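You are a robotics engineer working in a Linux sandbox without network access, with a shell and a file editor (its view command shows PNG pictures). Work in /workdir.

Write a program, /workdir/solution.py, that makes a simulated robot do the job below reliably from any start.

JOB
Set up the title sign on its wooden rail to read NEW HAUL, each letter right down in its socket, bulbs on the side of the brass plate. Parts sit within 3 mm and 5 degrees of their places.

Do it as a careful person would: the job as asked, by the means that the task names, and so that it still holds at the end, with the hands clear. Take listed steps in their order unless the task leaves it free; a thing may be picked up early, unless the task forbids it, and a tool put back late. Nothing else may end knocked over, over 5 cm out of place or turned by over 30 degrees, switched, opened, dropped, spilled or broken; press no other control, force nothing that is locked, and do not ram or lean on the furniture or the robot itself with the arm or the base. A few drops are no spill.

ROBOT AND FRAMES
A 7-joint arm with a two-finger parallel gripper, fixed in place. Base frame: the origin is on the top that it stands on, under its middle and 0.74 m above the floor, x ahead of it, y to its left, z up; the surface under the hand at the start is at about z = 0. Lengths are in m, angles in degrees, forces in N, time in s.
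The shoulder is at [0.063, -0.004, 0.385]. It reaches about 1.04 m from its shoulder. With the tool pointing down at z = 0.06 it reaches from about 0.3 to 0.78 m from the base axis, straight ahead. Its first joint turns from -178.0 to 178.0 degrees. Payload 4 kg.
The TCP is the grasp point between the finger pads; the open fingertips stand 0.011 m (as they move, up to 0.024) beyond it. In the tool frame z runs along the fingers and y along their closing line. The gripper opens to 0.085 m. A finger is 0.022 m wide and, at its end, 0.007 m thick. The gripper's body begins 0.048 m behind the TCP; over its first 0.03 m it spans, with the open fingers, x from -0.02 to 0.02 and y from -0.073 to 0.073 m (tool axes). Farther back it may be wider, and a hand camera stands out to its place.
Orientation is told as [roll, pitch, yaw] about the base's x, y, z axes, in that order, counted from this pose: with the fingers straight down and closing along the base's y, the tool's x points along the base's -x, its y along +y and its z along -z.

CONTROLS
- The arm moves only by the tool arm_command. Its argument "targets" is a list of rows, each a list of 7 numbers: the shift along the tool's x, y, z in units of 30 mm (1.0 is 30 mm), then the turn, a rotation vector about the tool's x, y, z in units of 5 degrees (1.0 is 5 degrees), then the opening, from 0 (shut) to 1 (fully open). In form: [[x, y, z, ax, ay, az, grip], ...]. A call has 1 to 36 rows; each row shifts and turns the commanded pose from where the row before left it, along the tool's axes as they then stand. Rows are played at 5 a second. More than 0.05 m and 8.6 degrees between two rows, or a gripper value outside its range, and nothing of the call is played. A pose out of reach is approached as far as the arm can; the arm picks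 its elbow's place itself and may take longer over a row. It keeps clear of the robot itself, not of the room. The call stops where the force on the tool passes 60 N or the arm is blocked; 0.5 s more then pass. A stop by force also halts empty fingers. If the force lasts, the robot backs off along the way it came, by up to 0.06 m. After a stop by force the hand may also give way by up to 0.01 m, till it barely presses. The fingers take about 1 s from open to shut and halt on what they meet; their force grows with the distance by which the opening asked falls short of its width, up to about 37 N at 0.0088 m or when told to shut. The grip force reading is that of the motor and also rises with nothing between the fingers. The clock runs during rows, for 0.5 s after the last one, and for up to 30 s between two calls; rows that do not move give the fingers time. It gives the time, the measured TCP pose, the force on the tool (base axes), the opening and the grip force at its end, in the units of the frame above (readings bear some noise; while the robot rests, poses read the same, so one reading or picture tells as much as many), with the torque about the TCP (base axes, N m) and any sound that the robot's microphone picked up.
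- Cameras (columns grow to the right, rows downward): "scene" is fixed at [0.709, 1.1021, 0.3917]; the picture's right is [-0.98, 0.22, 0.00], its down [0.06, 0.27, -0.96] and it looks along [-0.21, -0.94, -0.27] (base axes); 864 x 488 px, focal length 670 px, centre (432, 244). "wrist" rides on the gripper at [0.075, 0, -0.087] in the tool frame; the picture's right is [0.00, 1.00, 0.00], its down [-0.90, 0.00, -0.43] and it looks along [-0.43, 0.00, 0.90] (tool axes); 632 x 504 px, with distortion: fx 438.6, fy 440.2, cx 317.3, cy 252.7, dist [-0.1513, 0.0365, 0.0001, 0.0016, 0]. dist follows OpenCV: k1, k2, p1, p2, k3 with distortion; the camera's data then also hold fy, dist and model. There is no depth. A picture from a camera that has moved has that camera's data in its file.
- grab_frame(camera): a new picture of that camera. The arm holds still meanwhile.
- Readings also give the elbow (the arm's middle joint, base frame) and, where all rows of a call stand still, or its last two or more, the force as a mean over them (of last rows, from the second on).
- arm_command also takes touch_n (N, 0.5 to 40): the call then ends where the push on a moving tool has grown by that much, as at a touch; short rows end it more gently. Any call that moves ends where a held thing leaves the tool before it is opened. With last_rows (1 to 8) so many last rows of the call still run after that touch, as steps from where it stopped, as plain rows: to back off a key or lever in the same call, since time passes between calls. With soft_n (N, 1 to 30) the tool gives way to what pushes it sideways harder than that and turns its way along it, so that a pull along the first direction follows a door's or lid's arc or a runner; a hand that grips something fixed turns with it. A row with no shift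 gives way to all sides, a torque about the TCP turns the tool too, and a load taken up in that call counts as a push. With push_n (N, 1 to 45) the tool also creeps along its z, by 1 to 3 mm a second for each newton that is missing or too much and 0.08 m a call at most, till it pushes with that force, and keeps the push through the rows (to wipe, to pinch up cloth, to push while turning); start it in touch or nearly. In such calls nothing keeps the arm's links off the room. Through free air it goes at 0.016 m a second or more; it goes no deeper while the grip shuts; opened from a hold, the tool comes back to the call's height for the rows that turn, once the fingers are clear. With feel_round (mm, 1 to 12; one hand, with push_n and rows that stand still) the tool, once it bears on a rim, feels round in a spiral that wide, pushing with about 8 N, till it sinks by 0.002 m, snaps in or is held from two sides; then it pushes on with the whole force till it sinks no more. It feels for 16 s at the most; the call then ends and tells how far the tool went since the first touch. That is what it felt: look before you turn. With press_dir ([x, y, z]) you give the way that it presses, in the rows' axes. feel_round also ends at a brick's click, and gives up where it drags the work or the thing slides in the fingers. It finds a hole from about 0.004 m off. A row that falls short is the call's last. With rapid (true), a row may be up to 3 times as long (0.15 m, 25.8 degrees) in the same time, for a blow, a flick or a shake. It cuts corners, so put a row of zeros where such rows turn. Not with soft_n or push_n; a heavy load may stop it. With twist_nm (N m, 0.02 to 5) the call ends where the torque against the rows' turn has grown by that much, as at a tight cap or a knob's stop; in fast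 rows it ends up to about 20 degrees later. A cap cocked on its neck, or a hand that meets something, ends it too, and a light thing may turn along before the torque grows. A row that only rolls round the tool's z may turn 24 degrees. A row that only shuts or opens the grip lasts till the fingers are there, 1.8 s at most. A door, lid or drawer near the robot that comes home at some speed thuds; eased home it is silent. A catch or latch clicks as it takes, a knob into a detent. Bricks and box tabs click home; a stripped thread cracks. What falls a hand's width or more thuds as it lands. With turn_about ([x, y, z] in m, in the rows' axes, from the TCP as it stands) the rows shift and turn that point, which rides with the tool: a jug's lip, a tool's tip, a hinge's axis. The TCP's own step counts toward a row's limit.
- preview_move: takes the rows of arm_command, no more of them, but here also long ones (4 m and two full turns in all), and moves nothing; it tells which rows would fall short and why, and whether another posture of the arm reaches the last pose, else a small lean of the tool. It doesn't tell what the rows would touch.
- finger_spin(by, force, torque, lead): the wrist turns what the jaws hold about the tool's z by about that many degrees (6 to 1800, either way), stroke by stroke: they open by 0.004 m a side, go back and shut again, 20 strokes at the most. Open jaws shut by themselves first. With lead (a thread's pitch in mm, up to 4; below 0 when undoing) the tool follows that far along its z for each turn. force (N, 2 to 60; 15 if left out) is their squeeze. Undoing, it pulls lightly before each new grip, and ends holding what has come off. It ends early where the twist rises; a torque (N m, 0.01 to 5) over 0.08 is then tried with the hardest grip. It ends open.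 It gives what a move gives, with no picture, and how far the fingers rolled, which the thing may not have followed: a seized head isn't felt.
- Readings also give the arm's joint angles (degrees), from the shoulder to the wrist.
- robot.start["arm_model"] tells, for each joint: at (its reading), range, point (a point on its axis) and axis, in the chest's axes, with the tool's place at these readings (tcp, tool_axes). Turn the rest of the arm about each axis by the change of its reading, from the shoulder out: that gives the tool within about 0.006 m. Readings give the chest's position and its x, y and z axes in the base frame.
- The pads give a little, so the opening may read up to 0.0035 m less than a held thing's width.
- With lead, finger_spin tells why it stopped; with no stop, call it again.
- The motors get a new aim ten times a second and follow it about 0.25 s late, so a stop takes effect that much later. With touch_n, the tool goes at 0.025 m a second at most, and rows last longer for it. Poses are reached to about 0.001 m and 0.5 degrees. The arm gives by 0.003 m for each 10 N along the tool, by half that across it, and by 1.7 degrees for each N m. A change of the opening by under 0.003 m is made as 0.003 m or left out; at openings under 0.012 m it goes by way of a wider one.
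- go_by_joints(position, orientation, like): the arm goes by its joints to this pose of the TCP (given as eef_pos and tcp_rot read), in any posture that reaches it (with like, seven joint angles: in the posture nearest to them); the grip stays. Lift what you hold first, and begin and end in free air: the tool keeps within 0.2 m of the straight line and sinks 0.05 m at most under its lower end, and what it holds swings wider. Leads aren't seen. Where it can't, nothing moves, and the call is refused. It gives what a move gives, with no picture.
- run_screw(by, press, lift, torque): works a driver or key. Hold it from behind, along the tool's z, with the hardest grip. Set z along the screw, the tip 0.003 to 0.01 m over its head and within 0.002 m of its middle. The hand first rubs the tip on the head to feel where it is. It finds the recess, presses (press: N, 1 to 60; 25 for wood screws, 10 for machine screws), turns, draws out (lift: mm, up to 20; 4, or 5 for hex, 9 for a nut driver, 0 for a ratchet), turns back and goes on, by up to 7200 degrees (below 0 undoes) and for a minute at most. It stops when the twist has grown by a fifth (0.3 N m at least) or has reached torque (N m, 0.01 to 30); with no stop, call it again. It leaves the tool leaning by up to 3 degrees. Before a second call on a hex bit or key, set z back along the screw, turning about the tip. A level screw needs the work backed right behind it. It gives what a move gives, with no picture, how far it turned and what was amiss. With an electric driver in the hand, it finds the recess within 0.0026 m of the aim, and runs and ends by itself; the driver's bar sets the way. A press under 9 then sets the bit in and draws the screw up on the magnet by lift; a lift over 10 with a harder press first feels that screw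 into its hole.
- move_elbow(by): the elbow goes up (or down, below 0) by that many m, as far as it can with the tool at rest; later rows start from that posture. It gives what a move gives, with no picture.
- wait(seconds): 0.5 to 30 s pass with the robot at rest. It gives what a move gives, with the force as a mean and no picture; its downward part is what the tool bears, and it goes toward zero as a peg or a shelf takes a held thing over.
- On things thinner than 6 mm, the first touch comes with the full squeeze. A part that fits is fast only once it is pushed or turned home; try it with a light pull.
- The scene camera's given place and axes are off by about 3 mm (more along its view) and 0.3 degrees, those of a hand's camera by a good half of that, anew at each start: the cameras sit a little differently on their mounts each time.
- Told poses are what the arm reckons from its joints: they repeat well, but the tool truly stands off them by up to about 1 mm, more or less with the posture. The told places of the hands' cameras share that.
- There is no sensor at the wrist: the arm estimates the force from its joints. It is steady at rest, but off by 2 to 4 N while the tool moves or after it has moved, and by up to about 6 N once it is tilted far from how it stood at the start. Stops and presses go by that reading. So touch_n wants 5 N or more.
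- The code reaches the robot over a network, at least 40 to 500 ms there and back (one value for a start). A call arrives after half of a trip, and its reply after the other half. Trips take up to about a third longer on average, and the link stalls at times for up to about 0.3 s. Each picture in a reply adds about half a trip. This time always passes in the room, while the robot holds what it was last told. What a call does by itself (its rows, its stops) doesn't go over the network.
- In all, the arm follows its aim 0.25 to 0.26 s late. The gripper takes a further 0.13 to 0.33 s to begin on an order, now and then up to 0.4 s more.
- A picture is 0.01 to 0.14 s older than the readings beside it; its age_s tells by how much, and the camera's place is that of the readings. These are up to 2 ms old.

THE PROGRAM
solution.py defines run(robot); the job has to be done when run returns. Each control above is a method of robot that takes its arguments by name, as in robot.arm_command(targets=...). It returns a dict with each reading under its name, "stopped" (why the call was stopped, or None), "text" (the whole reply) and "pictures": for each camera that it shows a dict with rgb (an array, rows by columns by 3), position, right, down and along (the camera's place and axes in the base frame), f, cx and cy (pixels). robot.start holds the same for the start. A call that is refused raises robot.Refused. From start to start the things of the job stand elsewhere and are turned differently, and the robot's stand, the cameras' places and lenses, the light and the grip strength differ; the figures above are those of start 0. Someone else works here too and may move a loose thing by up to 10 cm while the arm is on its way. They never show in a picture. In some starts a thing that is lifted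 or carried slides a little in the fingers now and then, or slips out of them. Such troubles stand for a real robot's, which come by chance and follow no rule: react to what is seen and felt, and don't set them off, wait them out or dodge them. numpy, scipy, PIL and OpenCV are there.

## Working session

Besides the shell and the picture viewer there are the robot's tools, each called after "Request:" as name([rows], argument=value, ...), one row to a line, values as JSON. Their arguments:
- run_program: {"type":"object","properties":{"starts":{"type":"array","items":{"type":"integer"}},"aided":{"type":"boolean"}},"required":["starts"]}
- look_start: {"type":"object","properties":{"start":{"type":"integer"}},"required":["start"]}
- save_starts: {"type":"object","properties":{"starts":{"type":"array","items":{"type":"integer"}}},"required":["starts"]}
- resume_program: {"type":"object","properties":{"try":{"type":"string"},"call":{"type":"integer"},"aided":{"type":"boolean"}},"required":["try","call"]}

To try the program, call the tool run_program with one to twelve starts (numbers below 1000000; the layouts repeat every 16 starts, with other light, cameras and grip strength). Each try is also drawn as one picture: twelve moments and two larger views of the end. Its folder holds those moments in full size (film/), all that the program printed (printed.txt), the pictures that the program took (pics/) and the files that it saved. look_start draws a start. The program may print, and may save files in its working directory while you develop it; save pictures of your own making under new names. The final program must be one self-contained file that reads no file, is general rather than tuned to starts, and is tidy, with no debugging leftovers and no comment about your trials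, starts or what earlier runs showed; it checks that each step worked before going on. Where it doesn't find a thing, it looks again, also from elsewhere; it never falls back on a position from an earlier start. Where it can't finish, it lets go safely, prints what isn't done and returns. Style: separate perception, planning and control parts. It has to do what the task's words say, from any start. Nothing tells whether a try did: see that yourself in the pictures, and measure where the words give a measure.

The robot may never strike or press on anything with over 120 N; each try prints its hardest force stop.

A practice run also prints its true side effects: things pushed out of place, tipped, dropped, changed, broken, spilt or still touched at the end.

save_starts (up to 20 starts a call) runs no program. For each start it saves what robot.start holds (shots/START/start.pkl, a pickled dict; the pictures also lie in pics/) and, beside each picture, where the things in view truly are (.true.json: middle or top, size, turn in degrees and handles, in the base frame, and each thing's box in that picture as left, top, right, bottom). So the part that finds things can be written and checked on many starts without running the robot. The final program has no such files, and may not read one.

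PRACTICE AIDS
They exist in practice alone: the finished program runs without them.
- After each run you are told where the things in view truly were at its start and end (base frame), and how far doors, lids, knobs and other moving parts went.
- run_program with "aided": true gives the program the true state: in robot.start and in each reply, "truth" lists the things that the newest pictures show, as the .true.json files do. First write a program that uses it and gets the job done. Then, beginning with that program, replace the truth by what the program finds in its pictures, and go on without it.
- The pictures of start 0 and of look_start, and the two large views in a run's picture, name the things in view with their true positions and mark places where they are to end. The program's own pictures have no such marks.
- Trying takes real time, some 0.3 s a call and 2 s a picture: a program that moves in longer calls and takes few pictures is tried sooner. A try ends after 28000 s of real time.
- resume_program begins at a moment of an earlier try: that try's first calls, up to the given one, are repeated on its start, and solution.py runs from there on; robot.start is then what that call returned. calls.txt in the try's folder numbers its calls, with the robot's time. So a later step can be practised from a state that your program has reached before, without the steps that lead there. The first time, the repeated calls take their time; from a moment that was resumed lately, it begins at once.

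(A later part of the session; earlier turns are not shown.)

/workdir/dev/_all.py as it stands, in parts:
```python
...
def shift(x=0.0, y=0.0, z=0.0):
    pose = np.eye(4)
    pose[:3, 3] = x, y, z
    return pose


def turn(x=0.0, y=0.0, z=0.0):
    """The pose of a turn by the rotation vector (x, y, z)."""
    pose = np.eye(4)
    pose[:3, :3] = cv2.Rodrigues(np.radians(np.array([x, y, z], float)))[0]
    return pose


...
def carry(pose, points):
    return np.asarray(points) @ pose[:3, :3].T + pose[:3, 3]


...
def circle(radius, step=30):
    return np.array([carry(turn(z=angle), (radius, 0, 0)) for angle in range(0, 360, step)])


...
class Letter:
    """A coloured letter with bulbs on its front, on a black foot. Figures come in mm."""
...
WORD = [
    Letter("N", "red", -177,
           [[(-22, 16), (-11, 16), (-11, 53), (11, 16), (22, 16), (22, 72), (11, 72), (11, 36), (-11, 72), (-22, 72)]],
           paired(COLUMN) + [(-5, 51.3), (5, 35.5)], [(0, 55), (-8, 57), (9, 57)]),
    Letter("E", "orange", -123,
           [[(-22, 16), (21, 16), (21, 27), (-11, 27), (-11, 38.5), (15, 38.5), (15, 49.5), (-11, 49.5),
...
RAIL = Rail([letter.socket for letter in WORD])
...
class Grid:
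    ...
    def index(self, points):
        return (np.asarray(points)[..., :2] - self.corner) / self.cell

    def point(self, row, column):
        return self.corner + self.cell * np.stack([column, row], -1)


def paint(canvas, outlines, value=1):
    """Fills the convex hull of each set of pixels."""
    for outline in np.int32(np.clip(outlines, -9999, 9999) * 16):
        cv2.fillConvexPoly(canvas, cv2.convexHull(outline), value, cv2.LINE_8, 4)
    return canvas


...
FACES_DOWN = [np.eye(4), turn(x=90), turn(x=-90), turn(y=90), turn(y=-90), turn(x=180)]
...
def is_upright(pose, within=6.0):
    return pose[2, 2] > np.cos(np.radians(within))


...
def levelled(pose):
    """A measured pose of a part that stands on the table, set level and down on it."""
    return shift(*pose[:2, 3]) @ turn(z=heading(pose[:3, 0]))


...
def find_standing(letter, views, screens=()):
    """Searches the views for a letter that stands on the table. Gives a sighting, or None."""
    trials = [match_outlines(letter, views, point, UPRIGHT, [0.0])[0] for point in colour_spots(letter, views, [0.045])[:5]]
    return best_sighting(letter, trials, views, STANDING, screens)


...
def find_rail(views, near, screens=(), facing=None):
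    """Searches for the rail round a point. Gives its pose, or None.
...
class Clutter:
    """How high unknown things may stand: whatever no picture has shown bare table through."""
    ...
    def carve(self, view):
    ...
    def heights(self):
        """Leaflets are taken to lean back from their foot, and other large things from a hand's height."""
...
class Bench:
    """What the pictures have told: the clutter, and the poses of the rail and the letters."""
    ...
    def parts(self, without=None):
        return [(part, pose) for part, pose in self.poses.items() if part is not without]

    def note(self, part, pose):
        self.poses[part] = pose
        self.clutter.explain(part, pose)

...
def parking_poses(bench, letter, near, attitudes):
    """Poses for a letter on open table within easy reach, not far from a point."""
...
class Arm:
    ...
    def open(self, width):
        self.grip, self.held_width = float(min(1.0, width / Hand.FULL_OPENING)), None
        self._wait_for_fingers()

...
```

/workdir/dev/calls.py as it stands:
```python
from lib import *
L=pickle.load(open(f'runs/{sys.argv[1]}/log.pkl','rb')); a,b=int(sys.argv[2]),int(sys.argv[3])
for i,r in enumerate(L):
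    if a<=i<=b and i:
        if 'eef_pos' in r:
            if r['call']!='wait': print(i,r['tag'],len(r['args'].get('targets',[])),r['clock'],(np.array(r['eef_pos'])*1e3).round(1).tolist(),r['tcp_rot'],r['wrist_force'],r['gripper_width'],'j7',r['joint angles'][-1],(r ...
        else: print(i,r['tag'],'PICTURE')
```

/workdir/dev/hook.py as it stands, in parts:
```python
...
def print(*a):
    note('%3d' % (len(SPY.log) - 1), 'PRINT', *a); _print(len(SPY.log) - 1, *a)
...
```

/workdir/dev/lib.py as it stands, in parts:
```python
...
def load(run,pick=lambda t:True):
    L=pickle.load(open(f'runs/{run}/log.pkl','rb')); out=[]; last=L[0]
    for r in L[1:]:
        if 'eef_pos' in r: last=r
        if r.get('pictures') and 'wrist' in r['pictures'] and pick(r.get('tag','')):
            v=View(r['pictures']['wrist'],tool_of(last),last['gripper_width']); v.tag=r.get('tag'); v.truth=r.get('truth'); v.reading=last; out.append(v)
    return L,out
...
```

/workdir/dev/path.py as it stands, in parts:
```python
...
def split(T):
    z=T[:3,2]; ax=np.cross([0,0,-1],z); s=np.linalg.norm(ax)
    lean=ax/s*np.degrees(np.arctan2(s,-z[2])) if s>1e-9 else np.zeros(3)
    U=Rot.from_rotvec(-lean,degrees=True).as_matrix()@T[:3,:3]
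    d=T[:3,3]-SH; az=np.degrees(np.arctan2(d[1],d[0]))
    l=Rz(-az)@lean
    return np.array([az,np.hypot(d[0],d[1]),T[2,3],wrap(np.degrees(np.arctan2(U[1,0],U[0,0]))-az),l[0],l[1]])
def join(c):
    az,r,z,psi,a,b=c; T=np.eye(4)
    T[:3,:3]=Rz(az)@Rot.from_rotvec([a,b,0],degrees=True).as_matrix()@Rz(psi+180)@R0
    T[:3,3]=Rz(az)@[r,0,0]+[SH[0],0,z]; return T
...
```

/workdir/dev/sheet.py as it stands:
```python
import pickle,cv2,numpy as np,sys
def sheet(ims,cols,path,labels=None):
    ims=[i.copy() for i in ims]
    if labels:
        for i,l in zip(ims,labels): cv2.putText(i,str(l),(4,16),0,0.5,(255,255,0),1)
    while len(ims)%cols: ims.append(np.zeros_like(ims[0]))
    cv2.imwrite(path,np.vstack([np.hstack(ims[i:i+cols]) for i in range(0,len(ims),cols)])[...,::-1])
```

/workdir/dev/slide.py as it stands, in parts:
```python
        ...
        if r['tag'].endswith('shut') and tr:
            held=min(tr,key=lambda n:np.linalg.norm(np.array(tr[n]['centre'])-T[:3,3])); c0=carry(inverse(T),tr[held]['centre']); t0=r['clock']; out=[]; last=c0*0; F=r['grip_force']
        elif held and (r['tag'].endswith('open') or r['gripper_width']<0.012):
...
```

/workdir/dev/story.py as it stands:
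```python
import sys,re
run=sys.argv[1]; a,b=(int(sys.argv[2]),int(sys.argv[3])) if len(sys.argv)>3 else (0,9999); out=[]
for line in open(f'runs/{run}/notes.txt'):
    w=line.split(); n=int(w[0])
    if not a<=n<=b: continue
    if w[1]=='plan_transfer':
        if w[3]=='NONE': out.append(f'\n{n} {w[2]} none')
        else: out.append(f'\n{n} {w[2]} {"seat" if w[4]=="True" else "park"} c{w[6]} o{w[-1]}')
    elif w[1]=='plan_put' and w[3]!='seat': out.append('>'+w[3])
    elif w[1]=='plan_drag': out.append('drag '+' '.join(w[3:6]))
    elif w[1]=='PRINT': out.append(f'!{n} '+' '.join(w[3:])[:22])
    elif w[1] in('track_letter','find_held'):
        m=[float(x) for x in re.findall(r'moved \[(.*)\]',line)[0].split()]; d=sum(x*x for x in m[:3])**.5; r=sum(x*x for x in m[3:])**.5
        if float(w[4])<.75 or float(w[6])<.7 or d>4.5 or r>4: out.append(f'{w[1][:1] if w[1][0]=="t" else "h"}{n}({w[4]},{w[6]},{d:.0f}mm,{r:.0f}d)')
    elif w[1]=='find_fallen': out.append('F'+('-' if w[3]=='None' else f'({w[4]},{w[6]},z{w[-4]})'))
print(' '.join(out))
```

Request:
run_program(starts=[36,37,38,39,40,41,42,43])

```text
start 36: the program ran to its end; ended at 776 s after 313 calls; force stops 0; side effects: none; picture: runs/018_start36/film.png
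truly, at the start (base frame, m): sign rail middle [0.516, 0.12, 0.015], turned -135.0 degrees; red sign letter middle [0.283, 0.219, 0.036], turned 70.0 degrees; orange sign letter middle [0.42, 0.248, 0.036], turned 150.0 degrees; yellow sign letter middle [0.603, 0.086, 0.036], turned 109.0 degrees; green sign letter middle [0.493, -0.035, 0.036], turned -147.0 degrees; teal sign letter middle [0.672, 0.135, 0.036], turned 168.0 degrees; blue sign letter middle [0.544, 0.275, 0.036], turned -134.0 degrees; purple sign letter middle [0.476, 0.201, 0.036], turned 143.0 degrees; light switch rocker middle [0.52, -0.449, 0.403], turned to 7.0 degrees (shut -7.0, open 7.0); microphone leaflet middle [0.374, -0.416, 0.133], turned -135.0 degrees; microphone body middle [0.308, -0.159, 0.046], turned -135.0 degrees; grey sign letter middle [0.552, 0.014, 0.036], turned -130.0 degrees; shock mount middle [0.276, -0.035, 0.022], turned -135.0 degrees; sign leaflet middle [0.738, -0.049, 0.133], turned -134.0 degrees; microphone base middle [0.186, -0.229, 0.016], turned -135.0 degrees
truly, at the end (base frame, m): sign rail middle [0.516, 0.12, 0.015], turned -135.0 degrees; red sign letter middle [0.641, 0.245, 0.054], turned -135.0 degrees; orange sign letter middle [0.603, 0.207, 0.054], turned -135.0 degrees; yellow sign letter middle [0.565, 0.169, 0.054], turned -135.0 degrees; green sign letter middle [0.505, 0.109, 0.054], turned -135.0 degrees; teal sign letter middle [0.467, 0.071, 0.054], turned -135.0 degrees; blue sign letter middle [0.429, 0.033, 0.054], turned -134.0 degrees; purple sign letter middle [0.391, -0.006, 0.054], turned -135.0 degrees; pink sign letter middle [0.378, 0.124, 0.036], turned -120.0 degrees; shock mount middle [0.276, -0.035, 0.022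], turned -135.0 degrees; grey sign letter middle [0.552, 0.014, 0.036], turned -130.0 degrees; microphone stem middle [0.194, -0.074, 0.023], turned -135.0 degrees; microphone body middle [0.308, -0.159, 0.046], turned -135.0 degrees; microphone capsule middle [0.124, -0.117, 0.009], turned -135.0 degrees
truly, parts that move: light switch rocker turns from -7 (shut) to 7 (open) degrees: 7 at the start, 7 to 7 on the way, 7 at the end
313 The sign reads NEW HAUL.
calls 314 clock 776.0 cpu 75

start 37: the program ran to its end; ended at 455 s after 248 calls; force stops 0; side effects: none; picture: runs/018_start37/film.png
truly, at the start (base frame, m): sign rail middle [0.543, 0.148, 0.015], turned -138.0 degrees; red sign letter middle [0.29, 0.202, 0.036], turned -95.0 degrees; orange sign letter middle [0.469, 0.237, 0.036], turned -20.0 degrees; yellow sign letter middle [0.683, 0.151, 0.036], turned 73.0 degrees; green sign letter middle [0.532, -0.039, 0.036], turned -130.0 degrees; teal sign letter middle [0.762, 0.231, 0.036], turned 53.0 degrees; blue sign letter middle [0.585, 0.417, 0.036], turned -75.0 degrees; purple sign letter middle [0.461, 0.348, 0.036], turned 144.0 degrees; sign leaflet middle [0.749, -0.042, 0.133], turned -135.0 degrees; grey sign letter middle [0.587, 0.049, 0.036], turned -130.0 degrees; microphone body middle [0.343, -0.124, 0.046], turned -135.0 degrees; light switch rocker middle [0.555, -0.414, 0.403], turned to 7.0 degrees (shut -7.0, open 7.0); microphone leaflet middle [0.409, -0.381, 0.133], turned -135.0 degrees; shock mount middle [0.311, 0.0, 0.022], turned -135.0 degrees; pink sign letter middle [0.414, 0.159, 0.036], turned -120.0 degrees; microphone stem middle [0.23, -0.039, 0.023], turned -135.0 degrees
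truly, at the end (base frame, m): sign rail middle [0.542, 0.148, 0.015], turned -138.0 degrees; red sign letter middle [0.673, 0.267, 0.054], turned -138.0 degrees; orange sign letter middle [0.633, 0.23, 0.054], turned -138.0 degrees; yellow sign letter middle [0.593, 0.194, 0.054], turned -138.0 degrees; green sign letter middle [0.531, 0.137, 0.054], turned -138.0 degrees; teal sign letter middle [0.49, 0.102, 0.054], turned -138.0 degrees; blue sign letter middle [0.451, 0.066, 0.054], turned -138.0 degrees; purple sign letter middle [0.411, 0.029, 0.054], turned -138.0 degrees; pink sign letter middle [0.414, 0.159, 0.036], turned -120.0 degrees; shock mount middle [0.311, 0.0, 0.022], turned -135.0 degrees; grey sign letter middle [0.587, 0.049, 0.036], turned -130.0 degrees; microphone stem middle [0.23, -0.039, 0.023], turned -135.0 degrees; microphone body middle [0.343, -0.124, 0.046], turned -135.0 degrees; microphone capsule middle [0.159, -0.081, 0.009], turned -135.0 degrees
truly, parts that move: light switch rocker turns from -7 (shut) to 7 (open) degrees: 7 at the start, 7 to 7 on the way, 7 at the end
248 The sign reads NEW HAUL.
calls 249 clock 454.6 cpu 63

start 38: the program ran to its end; ended at 492 s after 259 calls; force stops 0; side effects: none; picture: runs/018_start38/film.png
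truly, at the start (base frame, m): sign rail middle [0.503, 0.115, 0.015], turned -138.0 degrees; red sign letter middle [0.246, 0.137, 0.036], turned -98.0 degrees; orange sign letter middle [0.495, 0.328, 0.036], turned -102.0 degrees; yellow sign letter middle [0.692, 0.113, 0.036], turned -3.0 degrees; green sign letter middle [0.5, -0.028, 0.036], turned -6.0 degrees; teal sign letter middle [0.743, 0.231, 0.036], turned 54.0 degrees; blue sign letter middle [0.613, 0.416, 0.036], turned 7.0 degrees; purple sign letter middle [0.453, 0.222, 0.036], turned -81.0 degrees; pink sign letter middle [0.378, 0.124, 0.036], turned -120.0 degrees; grey sign letter middle [0.552, 0.014, 0.036], turned -130.0 degrees
truly, at the end (base frame, m): sign rail middle [0.503, 0.115, 0.015], turned -138.0 degrees; red sign letter middle [0.635, 0.233, 0.054], turned -138.0 degrees; orange sign letter middle [0.595, 0.197, 0.054], turned -138.0 degrees; yellow sign letter middle [0.554, 0.161, 0.054], turned -138.0 degrees; green sign letter middle [0.492, 0.105, 0.054], turned -138.0 degrees; teal sign letter middle [0.451, 0.069, 0.054], turned -138.0 degrees; blue sign letter middle [0.411, 0.033, 0.054], turned -138.0 degrees; purple sign letter middle [0.371, -0.003, 0.054], turned -138.0 degrees; pink sign letter middle [0.378, 0.124, 0.036], turned -120.0 degrees; shock mount middle [0.276, -0.035, 0.022], turned -135.0 degrees; grey sign letter middle [0.552, 0.014, 0.036], turned -130.0 degrees; microphone stem middle [0.194, -0.074, 0.023], turned -135.0 degrees; microphone body middle [0.308, -0.159, 0.046], turned -135.0 degrees; microphone capsule middle [0.124, -0.117, 0.009], turned -135.0 degrees
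259 The sign reads NEW HAUL.
calls 260 clock 492.4 cpu 73

start 39: the program ran to its end; ended at 1750 s after 800 calls; force stops 0; side effects: none; picture: runs/018_start39/film.png
truly, at the start (base frame, m): sign rail middle [0.622, 0.226, 0.015], turned -135.0 degrees; red sign letter middle [0.374, 0.215, 0.036], turned -158.0 degrees; orange sign letter middle [0.539, 0.383, 0.036], turned 15.0 degrees; yellow sign letter middle [0.729, 0.182, 0.036], turned -72.0 degrees; green sign letter middle [0.558, 0.004, 0.036], turned 145.0 degrees; teal sign letter middle [0.783, 0.248, 0.036], turned 153.0 degrees; blue sign letter middle [0.588, 0.456, 0.036], turned -132.0 degrees; purple sign letter middle [0.47, 0.331, 0.036], turned 123.0 degrees; pink sign letter middle [0.484, 0.23, 0.036], turned -120.0 degrees
truly, at the end (base frame, m): sign rail middle [0.622, 0.226, 0.015], turned -135.0 degrees; red sign letter middle [0.747, 0.351, 0.054], turned -135.0 degrees; orange sign letter middle [0.709, 0.313, 0.054], turned -135.0 degrees; yellow sign letter middle [0.67, 0.275, 0.054], turned -135.0 degrees; green sign letter middle [0.611, 0.215, 0.054], turned -134.0 degrees; teal sign letter middle [0.574, 0.177, 0.054], turned -135.0 degrees; blue sign letter middle [0.535, 0.138, 0.054], turned -135.0 degrees; purple sign letter middle [0.497, 0.1, 0.054], turned -135.0 degrees; pink sign letter middle [0.484, 0.23, 0.036], turned -120.0 degrees; shock mount middle [0.382, 0.071, 0.022], turned -135.0 degrees; grey sign letter middle [0.658, 0.12, 0.036], turned -130.0 degrees; microphone stem middle [0.301, 0.032, 0.023], turned -135.0 degrees; microphone body middle [0.414, -0.053, 0.046], turned -135.0 degrees; sign leaflet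 middle [0.82, 0.038, 0.133], turned -135.0 degrees; microphone capsule middle [0.23, -0.011, 0.009], turned -135.0 degrees
truly, parts that move: light switch rocker turns from -7 (shut) to 7 (open) degrees: 7 at the start, 7 to 7 on the way, 7 at the end
60 E: it slipped out of the fingers
143 E: it is not where it was
320 H: it caught on the socket's rim
333 H: it caught on the socket's rim
346 H: it caught on the socket's rim
349 H: it slipped out of the fingers
414 A: it slipped out of the fingers
444 A: the jaws shut to 26 mm, not to 18 mm
599 A: it slipped out of the fingers
635 A: it slipped out of the fingers
800 The sign reads NEW HAUL.
calls 801 clock 1750.3 cpu 396

start 40: the program ran to its end; ended at 905 s after 438 calls; force stops 0; side effects: none; picture: runs/018_start40/film.png
truly, at the start (base frame, m): sign rail middle [0.537, 0.167, 0.015], turned -138.0 degrees; red sign letter middle [0.338, 0.142, 0.036], turned -136.0 degrees; orange sign letter middle [0.427, 0.306, 0.036], turned -86.0 degrees; yellow sign letter middle [0.703, 0.139, 0.036], turned -59.0 degrees; green sign letter middle [0.527, -0.088, 0.036], turned -132.0 degrees; teal sign letter middle [0.738, 0.192, 0.036], turned 169.0 degrees; blue sign letter middle [0.544, 0.301, 0.036], turned 166.0 degrees; purple sign letter middle [0.501, 0.252, 0.036], turned -168.0 degrees; pink sign letter middle [0.414, 0.159, 0.036], turned -120.0 degrees; shock mount middle [0.311, 0.0, 0.022], turned -135.0 degrees
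truly, at the end (base frame, m): sign rail middle [0.536, 0.167, 0.015], turned -137.0 degrees; red sign letter middle [0.667, 0.287, 0.054], turned -138.0 degrees; orange sign letter middle [0.627, 0.25, 0.054], turned -137.0 degrees; yellow sign letter middle [0.587, 0.214, 0.054], turned -137.0 degrees; green sign letter middle [0.525, 0.157, 0.054], turned -137.0 degrees; teal sign letter middle [0.485, 0.12, 0.054], turned -138.0 degrees; blue sign letter middle [0.445, 0.084, 0.054], turned -137.0 degrees; purple sign letter middle [0.406, 0.047, 0.054], turned -138.0 degrees; pink sign letter middle [0.414, 0.159, 0.036], turned -120.0 degrees; shock mount middle [0.311, 0.0, 0.022], turned -135.0 degrees; grey sign letter middle [0.587, 0.049, 0.036], turned -130.0 degrees; microphone stem middle [0.23, -0.039, 0.023], turned -135.0 degrees; microphone body middle [0.343, -0.124, 0.046], turned -135.0 degrees; microphone capsule middle [0.159, -0.081, 0.009], turned -135.0 degrees
158 A: it slipped out of the fingers
193 A: it slipped out of the fingers
255 A: it is not where it was
378 L: it slipped out of the fingers
438 The sign reads NEW HAUL.
calls 439 clock 905.0 cpu 150

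start 41: the program ran to its end; ended at 2800 s after 1165 calls; force stops 0; side effects: sign u on the floor; picture: runs/018_start41/film.png
truly, at the start (base frame, m): sign rail middle [0.596, 0.182, 0.015], turned -136.0 degrees; red sign letter middle [0.359, 0.182, 0.036], turned 134.0 degrees; orange sign letter middle [0.454, 0.338, 0.036], turned 84.0 degrees; yellow sign letter middle [0.687, 0.14, 0.036], turned 114.0 degrees; green sign letter middle [0.441, -0.059, 0.036], turned 2.0 degrees; teal sign letter middle [0.803, 0.229, 0.036], turned 66.0 degrees; blue sign letter middle [0.618, 0.354, 0.036], turned 171.0 degrees; purple sign letter middle [0.561, 0.334, 0.036], turned -49.0 degrees; pink sign letter middle [0.449, 0.194, 0.036], turned -120.0 degrees; grey sign letter middle [0.622, 0.085, 0.036], turned -130.0 degrees; shock mount middle [0.346, 0.035, 0.022], turned -135.0 degrees; microphone body middle [0.378, -0.088, 0.046], turned -135.0 degrees; microphone stem middle [0.265, -0.004, 0.023], turned -135.0 degrees; sign leaflet middle [0.829, 0.038, 0.133], turned -133.0 degrees; microphone capsule middle [0.194, -0.046, 0.009], turned -135.0 degrees; microphone base middle [0.257, -0.158, 0.016], turned -135.0 degrees
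truly, at the end (base frame, m): sign rail middle [0.596, 0.182, 0.015], turned -136.0 degrees; red sign letter middle [0.723, 0.304, 0.054], turned -136.0 degrees; orange sign letter middle [0.684, 0.267, 0.054], turned -136.0 degrees; yellow sign letter middle [0.646, 0.23, 0.054], turned -136.0 degrees; green sign letter middle [0.585, 0.172, 0.054], turned -136.0 degrees; teal sign letter middle [0.546, 0.135, 0.054], turned -136.0 degrees; purple sign letter middle [0.468, 0.06, 0.054], turned -136.0 degrees; pink sign letter middle [0.449, 0.194, 0.036], turned -120.0 degrees; grey sign letter middle [0.622, 0.085, 0.036], turned -130.0 degrees; shock mount middle [0.346, 0.035, 0.022], turned -135.0 degrees; microphone stem middle [0.265, -0.004, 0.023], turned -135.0 degrees; microphone body middle [0.378, -0.088, 0.046], turned -135.0 degrees; microphone capsule middle [0.194, -0.046, 0.009], turned -135.0 degrees
truly, parts that move: light switch rocker turns from -7 (shut) to 7 (open) degrees: 7 at the start, 7 to 7 on the way, 7 at the end
123 H: it slipped out of the fingers
277 U: it slipped out of the fingers
312 U: it slipped out of the fingers
348 U: it slipped out of the fingers
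440 U: it is not to be seen
534 U: it is not to be seen
666 U: it is not to be seen
763 U: it is not to be seen
865 U: it is not to be seen
957 U: it is not to be seen
1059 U: it is not to be seen
1144 U: it is not to be seen
1165 Not done: U
calls 1166 clock 2799.5 cpu 648

start 42: the program ran to its end; ended at 3233 s after 1249 calls; force stops 0; side effects: none; picture: runs/018_start42/film.png
truly, at the start (base frame, m): sign rail middle [0.532, 0.151, 0.015], turned -137.0 degrees; red sign letter middle [0.344, 0.098, 0.036], turned -173.0 degrees; orange sign letter middle [0.563, 0.308, 0.036], turned 24.0 degrees; yellow sign letter middle [0.685, 0.122, 0.036], turned -1.0 degrees; green sign letter middle [0.51, -0.026, 0.036], turned -167.0 degrees; teal sign letter middle [0.739, 0.215, 0.036], turned -40.0 degrees; blue sign letter middle [0.426, 0.358, 0.036], turned 9.0 degrees; purple sign letter middle [0.437, 0.242, 0.036], turned 164.0 degrees; light switch rocker middle [0.555, -0.414, 0.403], turned to 7.0 degrees (shut -7.0, open 7.0); microphone leaflet middle [0.409, -0.381, 0.133], turned -135.0 degrees; microphone body middle [0.343, -0.124, 0.046], turned -135.0 degrees; sign leaflet middle [0.732, -0.056, 0.133], turned -132.0 degrees; grey sign letter middle [0.587, 0.049, 0.036], turned -130.0 degrees; shock mount middle [0.311, 0.0, 0.022], turned -135.0 degrees; microphone base middle [0.222, -0.193, 0.016], turned -135.0 degrees
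truly, at the end (base frame, m): sign rail middle [0.532, 0.151, 0.015], turned -137.0 degrees; red sign letter middle [0.661, 0.272, 0.054], turned -137.0 degrees; orange sign letter middle [0.622, 0.235, 0.054], turned -137.0 degrees; yellow sign letter middle [0.582, 0.198, 0.054], turned -137.0 degrees; green sign letter middle [0.52, 0.141, 0.054], turned -137.0 degrees; teal sign letter middle [0.481, 0.104, 0.054], turned -137.0 degrees; blue sign letter middle [0.441, 0.067, 0.054], turned -137.0 degrees; purple sign letter middle [0.402, 0.031, 0.054], turned -137.0 degrees; pink sign letter middle [0.413, 0.157, 0.036], turned -124.0 degrees; shock mount middle [0.311, 0.0, 0.022], turned -135.0 degrees; grey sign letter middle [0.587, 0.049, 0.036], turned -130.0 degrees; microphone stem middle [0.23, -0.039, 0.023], turned -135.0 degrees; microphone body middle [0.343, -0.124, 0.046], turned -135.0 degrees; microphone capsule middle [0.159, -0.081, 0.009], turned -135.0 degrees
truly, parts that move: light switch rocker turns from -7 (shut) to 7 (open) degrees: 7 at the start, 7 to 7 on the way, 7 at the end
25 N: it slipped out of the fingers
122 N: it slipped out of the fingers
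185 N: the fingers met something on their way down
308 E: it slipped out of the fingers
380 E: it slipped out of the fingers
416 E: it slipped out of the fingers
477 E: it slipped out of the fingers
545 E: it slipped out of the fingers
617 W: it caught on the socket's rim
651 H: it slipped out of the fingers
726 H: it slipped out of the fingers
823 A: it slipped out of the fingers
853 A: it is not where it was
915 A: it is not where it was
1045 L: it slipped out of the fingers
1249 The sign reads NEW HAUL.
calls 1250 clock 3232.8 cpu 731

start 43: the program ran to its end; ended at 456 s after 247 calls; force stops 0; side effects: none; picture: runs/018_start43/film.png
truly, at the start (base frame, m): sign rail middle [0.587, 0.191, 0.015], turned -135.0 degrees; red sign letter middle [0.348, 0.243, 0.036], turned 1.0 degrees; orange sign letter middle [0.532, 0.321, 0.036], turned -147.0 degrees; yellow sign letter middle [0.706, 0.142, 0.036], turned -31.0 degrees; green sign letter middle [0.493, -0.052, 0.036], turned 78.0 degrees; teal sign letter middle [0.761, 0.207, 0.036], turned -89.0 degrees; blue sign letter middle [0.542, 0.458, 0.036], turned -82.0 degrees; purple sign letter middle [0.483, 0.273, 0.036], turned -26.0 degrees; microphone body middle [0.378, -0.088, 0.046], turned -135.0 degrees; grey sign letter middle [0.622, 0.085, 0.036], turned -130.0 degrees; sign leaflet middle [0.777, -0.015, 0.133], turned -135.0 degrees; light switch rocker middle [0.591, -0.379, 0.403], turned to 7.0 degrees (shut -7.0, open 7.0); shock mount middle [0.346, 0.035, 0.022], turned -135.0 degrees; pink sign letter middle [0.449, 0.194, 0.036], turned -120.0 degrees; microphone leaflet middle [0.444, -0.346, 0.133], turned -135.0 degrees; microphone stem middle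 [0.265, -0.004, 0.023], turned -135.0 degrees
truly, at the end (base frame, m): sign rail middle [0.587, 0.19, 0.015], turned -135.0 degrees; red sign letter middle [0.712, 0.316, 0.054], turned -135.0 degrees; orange sign letter middle [0.674, 0.277, 0.054], turned -135.0 degrees; yellow sign letter middle [0.636, 0.239, 0.054], turned -135.0 degrees; green sign letter middle [0.576, 0.18, 0.054], turned -135.0 degrees; teal sign letter middle [0.538, 0.142, 0.054], turned -135.0 degrees; blue sign letter middle [0.5, 0.103, 0.054], turned -135.0 degrees; purple sign letter middle [0.462, 0.066, 0.054], turned -135.0 degrees; pink sign letter middle [0.449, 0.194, 0.036], turned -120.0 degrees; shock mount middle [0.346, 0.035, 0.022], turned -135.0 degrees; grey sign letter middle [0.622, 0.085, 0.036], turned -130.0 degrees; microphone stem middle [0.265, -0.004, 0.023], turned -135.0 degrees; microphone body middle [0.378, -0.088, 0.046], turned -135.0 degrees; microphone capsule middle [0.194, -0.046, 0.009], turned -135.0 degrees; sign leaflet middle [0.777, -0.015, 0.133], turned -135.0 degrees
truly, parts that move: light switch rocker turns from -7 (shut) to 7 (open) degrees: 7 at the start, 7 to 7 on the way, 7 at the end
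247 The sign reads NEW HAUL.
calls 248 clock 456.0 cpu 60
```

```bash
cd /workdir && python dev/story.py 018_start41 255 360; grep -E "find_fallen U ov" runs/018_start41/notes.txt | cut -c1-130; python dev/calls.py 018_start41 338 349; cat > dev/slips.py <<'EOF'
from lib import *
# every hold: grasp width, duration, path length, how it ended
rows=[]
for run in sys.argv[1:]:
    L=pickle.load(open(f'runs/{run}/log.pkl','rb')); held=None; out=[]
    for i,r in enumerate(L[1:],1):
        if 'eef_pos' not in r: continue
        if r['tag'].endswith('shut') and r['gripper_width']>0.012: held=dict(t=r['clock'],w=r['gripper_width'],p=np.array(r['eef_pos']),d=0,F=r['grip_force'],z0=r['eef_pos'][2]); last=held['p']
        elif held:
            p=np.array(r['eef_pos']); held['d']+=np.linalg.norm(p-last); last=p
            drop=r['gripper_width']<held['w']-0.006
            if drop or r['tag'].endswith('open'):
                out.append('%s%.0f:%.0fs'%('X' if drop else '',held['w']*1e3,r['clock']-held['t'])+(' z%.0f d%.0f %s|'%((p[2]-held['z0'])*1e3,held['d']*1e3,r['tag'].replace('insert','i').replace('park','p')+('/w' if r['call']=='wait' else '')) if drop else '')); F=held['F']; held=None
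    print(run,'F%.0f'%F,' '.join(out))
EOF
python dev/slips.py 018_start3[69] 2>/dev/null; python dev/slips.py 018_start39 018_start40 018_start41 018_start42 017_start26 017_start28
```

```text
F(0.97,0.94,z0.5) 
261 U seat c0.3 o40 !277 it slipped out of the  F(0.95,0.86,z14.0) 
296 U park c0.9 o68 >lay !312 it slipped out of the  F(0.92,0.90,z14.5) 
331 U park c1.0 o68 >stand !348 it slipped out of the 
261 find_fallen U ov 0.97 sup 0.94 shown 2.4 bulbs 4 lead 13 at [616.8 354.6 0.5 0.0 0.2 171.0]
296 find_fallen U ov 0.95 sup 0.86 shown 2.5 bulbs 24 lead 26 at [616.7 338.9 14.0 -83.1 50.7 -47.8]
331 find_fallen U ov 0.92 sup 0.90 shown 2.7 bulbs 24 lead 25 at [406.8 435.4 14.5 -42.8 104.6 -99.0]
339 pick PICTURE
340 pick/move 1 736.6 [447.1, 393.8, 54.0] [-0.1, -48.6, 134.3] [0.4, 0.5, -1.4] 0.0679 j7 -41.0 
341 pick 6 739.1 [424.0, 417.9, 24.2] [-0.1, -48.6, 134.4] [1.5, -0.6, -1.6] 0.0679 j7 -39.9 
342 pick/shut 3 741.5 [424.1, 418.0, 24.5] [0.1, -48.9, 134.2] [1.8, -0.3, -2.2] 0.048 j7 -40.1 
343 pick/rise 6 743.4 [424.5, 418.3, 64.6] [0.1, -48.8, 134.2] [0.4, -0.4, -1.9] 0.048 j7 -42.0 
345 pick PICTURE
346 park/go 2 747.1 [424.0, 418.4, 119.7] [0.5, -49.0, 133.8] [0.3, -0.7, -2.5] 0.048 j7 -45.3 
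347 park/go 32 752.0 [387.7, 407.4, 120.2] [-43.3, 6.0, -105.7] [1.8, -0.7, 0.3] 0.0372 j7 44.4 stopped in row 22: the held thing left the tool; the commanded pose is
348 park/go/open 3 754.2 [387.8, 407.2, 120.3] [-43.4, 6.0, -105.8] [1.6, -0.7, 0.6] 0.06 j7 44.4 
349 survey/go 17 758.4 [494.3, 292.1, 408.0] [0.3, 3.6, -31.8] [-0.2, 0.3, -0.8] 0.06 j7 99.8 
018_start39 F40 18:49s X18:13s z123 d192 i/go| 48:20s 48:31s 48:25s 18:48s 18:30s X18:80s z59 d880 i/go| 18:25s X18:12s z164 d174 i/go| 26:2s 24:22s 24:23s 24:18s X24:13s z32 d101 p/move| X48:8s z94 d97 p/go| 48:25s 18:41s 18:31s 18:44s
018_start40 F23 18:33s 18:32s 18:31s 18:28s X18:13s z126 d188 i/go| X48:12s z133 d358 p/go| 48:18s 48:22s 18:39s 18:43s X18:8s z125 d175 i/go| 18:30s
018_start41 F22 18:44s 18:40s 18:41s X18:13s z163 d353 i/go| 48:25s 18:33s 18:38s X18:8s z126 d162 i/go| X48:12s z72 d307 p/go| X48:10s z96 d134 p/go| 18:31s
018_start42 F43 X18:15s z143 d258 i/go| 72:38s 48:29s X18:10s z70 d206 i/go| 72:25s 48:32s 18:36s X18:61s z142 d1182 p/go| 72:25s X48:7s z96 d96 p/go| X48:15s z76 d78 p/go| 48:27s X18:24s z123 d561 i/go| 48:25s X48:2s z40 d40 pick/rise| 48:24s 18:66s X18:11s z164 d340 i/go| 48:30s X48:14s z69 d111 p/go/move| 48:24s 18:43s X48:2s z40 d40 pick/rise| 48:32s 48:34s 18:60s 18:42s X18:7s z125 d125 i/go| 48:42s 48:29s 18:50s 48:27s 18:44s
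017_start26 F24 18:47s X18:8s z122 d231 i/i/go| 48:25s 48:26s 18:53s 18:37s 18:29s 18:33s 18:37s 18:42s 18:42s 18:41s 18:43s X18:8s z125 d233 i/i/go| 48:28s 48:24s 18:33s 18:45s 18:29s 18:36s
017_start28 F43 18:39s 18:42s 18:40s 18:48s 18:40s X18:7s z125 d127 i/i/go| 18:40s 18:49s 18:54s X18:9s z125 d144 i/i/go| 48:41s 48:29s 18:36s 18:36s
```

```bash
cd /workdir && cat > dev/bounce.py <<'EOF'
from lib import *
import re
rows=[]
for run in sys.argv[1:]:
    run=os.path.basename(run); L=pickle.load(open(f'runs/{run}/log.pkl','rb')); N=[l.split() for l in open(f'runs/{run}/notes.txt')]
    for k,w in enumerate(N):
        if w[1]=='PRINT' and 'slipped' in w:
            n=int(w[0]); name=w[2][0]; p=np.array(L[n]['eef_pos']); j=n-1
            wd=[r['gripper_width'] for r in L[:n-1] if 'eef_pos' in r][-1]
            nxt=[x for x in N[k:] if x[1]=='find_fallen' and x[2]==name and x[3]!='None'][:1]
            if not nxt or int(nxt[0][0])>n+80: print(run,n,name,'lost'); continue
            v=np.array([float(x) for x in re.findall(r'at \[(.*)\]',' '.join(nxt[0]))[0].split()]); P=shift(*v[:3]/1e3)@turn(*v[3:])
            rows.append((wd*1e3,p[2]*1e3,np.linalg.norm(carry(P,Letter.MIDDLE)[:2]-p[:2])*1e3,is_upright(P)))
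rows=np.array(rows)
for nm,m in (('face',rows[:,0]<30),('foot',rows[:,0]>=30)):
    for lo,hi in ((0,90),(90,140),(140,500)):
        r=rows[m&(rows[:,1]>=lo)&(rows[:,1]<hi)]; print(nm,lo,hi,len(r),'upright',r[:,3].sum(),np.sort(r[:,2]).round().astype(int).tolist())
EOF
python dev/bounce.py runs/01[5678]_*
cat > dev/t22.py <<'EOF'
from lib import *
ims=[]
for run in sys.argv[1:]:
    L,V=load(run,lambda t:t=='survey'); V=V[:3]; c=np.array([.55,.15,0]); st={l:find_standing(l,V) for l in WORD}; sc=[(l,s.pose) for l,s in st.items() if s]
    rail=find_rail(V,c,sc); b=Bench(Clutter(rail[:3,3]))
    for v in V: b.clutter.carve(v)
    b.note(RAIL,levelled(rail))
    for l,p in sc: b.note(l,levelled(p))
    h=b.clutter.heights(); im=cv2.applyColorMap(np.uint8((h/0.15).clip(0,1)*255),cv2.COLORMAP_VIRIDIS)[...,::-1].copy()
    if hasattr(b.clutter,'hazard'):
        g=b.clutter.grid; r,cc=np.mgrid[:g.count,:g.count]; hz=b.clutter.hazard(g.point(r,cc))
        for lv,col in ((.1,(0,255,0)),(.3,(255,255,0)),(1,(255,0,0))):
            m=np.uint8(hz>lv); im[(m-cv2.erode(m,np.ones((3,3),np.uint8)))>0]=col
        b.poses.pop(WORD[5]); 
        for p in parking_poses(b,WORD[5],np.array([.45,.43,0]),FACES_DOWN[:1])[::12]: cv2.circle(im,np.int32(g.index(p[:3,3])),3,(255,255,255),-1)
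    for part,p in b.parts(): paint(im,[b.clutter.grid.index(carry(p,part.hull[0].corners))],(255,120,0))
    cv2.circle(im,np.int32(b.clutter.grid.index(np.zeros(2))),5,(255,0,0),-1)
    ims.append(cv2.resize(im[::-1],None,fx=1.8,fy=1.8,interpolation=cv2.INTER_NEAREST))
sheet(ims,3,'v/a.png')
EOF
python dev/t22.py 018_start41 018_start38 018_start39
```

```text
015_start17 519 E lost
016_start26 635 U lost
018_start41 348 U lost
face 0 90 2 upright 0.0 [16, 44]
face 90 140 4 upright 1.0 [16, 28, 59, 104]
face 140 500 27 upright 2.0 [41, 49, 49, 49, 49, 51, 62, 65, 73, 85, 87, 91, 101, 104, 115, 135, 137, 138, 148, 149, 149, 152, 168, 174, 194, 207, 235]
foot 0 90 4 upright 0.0 [8, 14, 25, 28]
foot 90 140 15 upright 0.0 [4, 10, 10, 23, 25, 26, 27, 27, 38, 45, 48, 74, 86, 95, 131]
foot 140 500 1 upright 0.0 [33]
```

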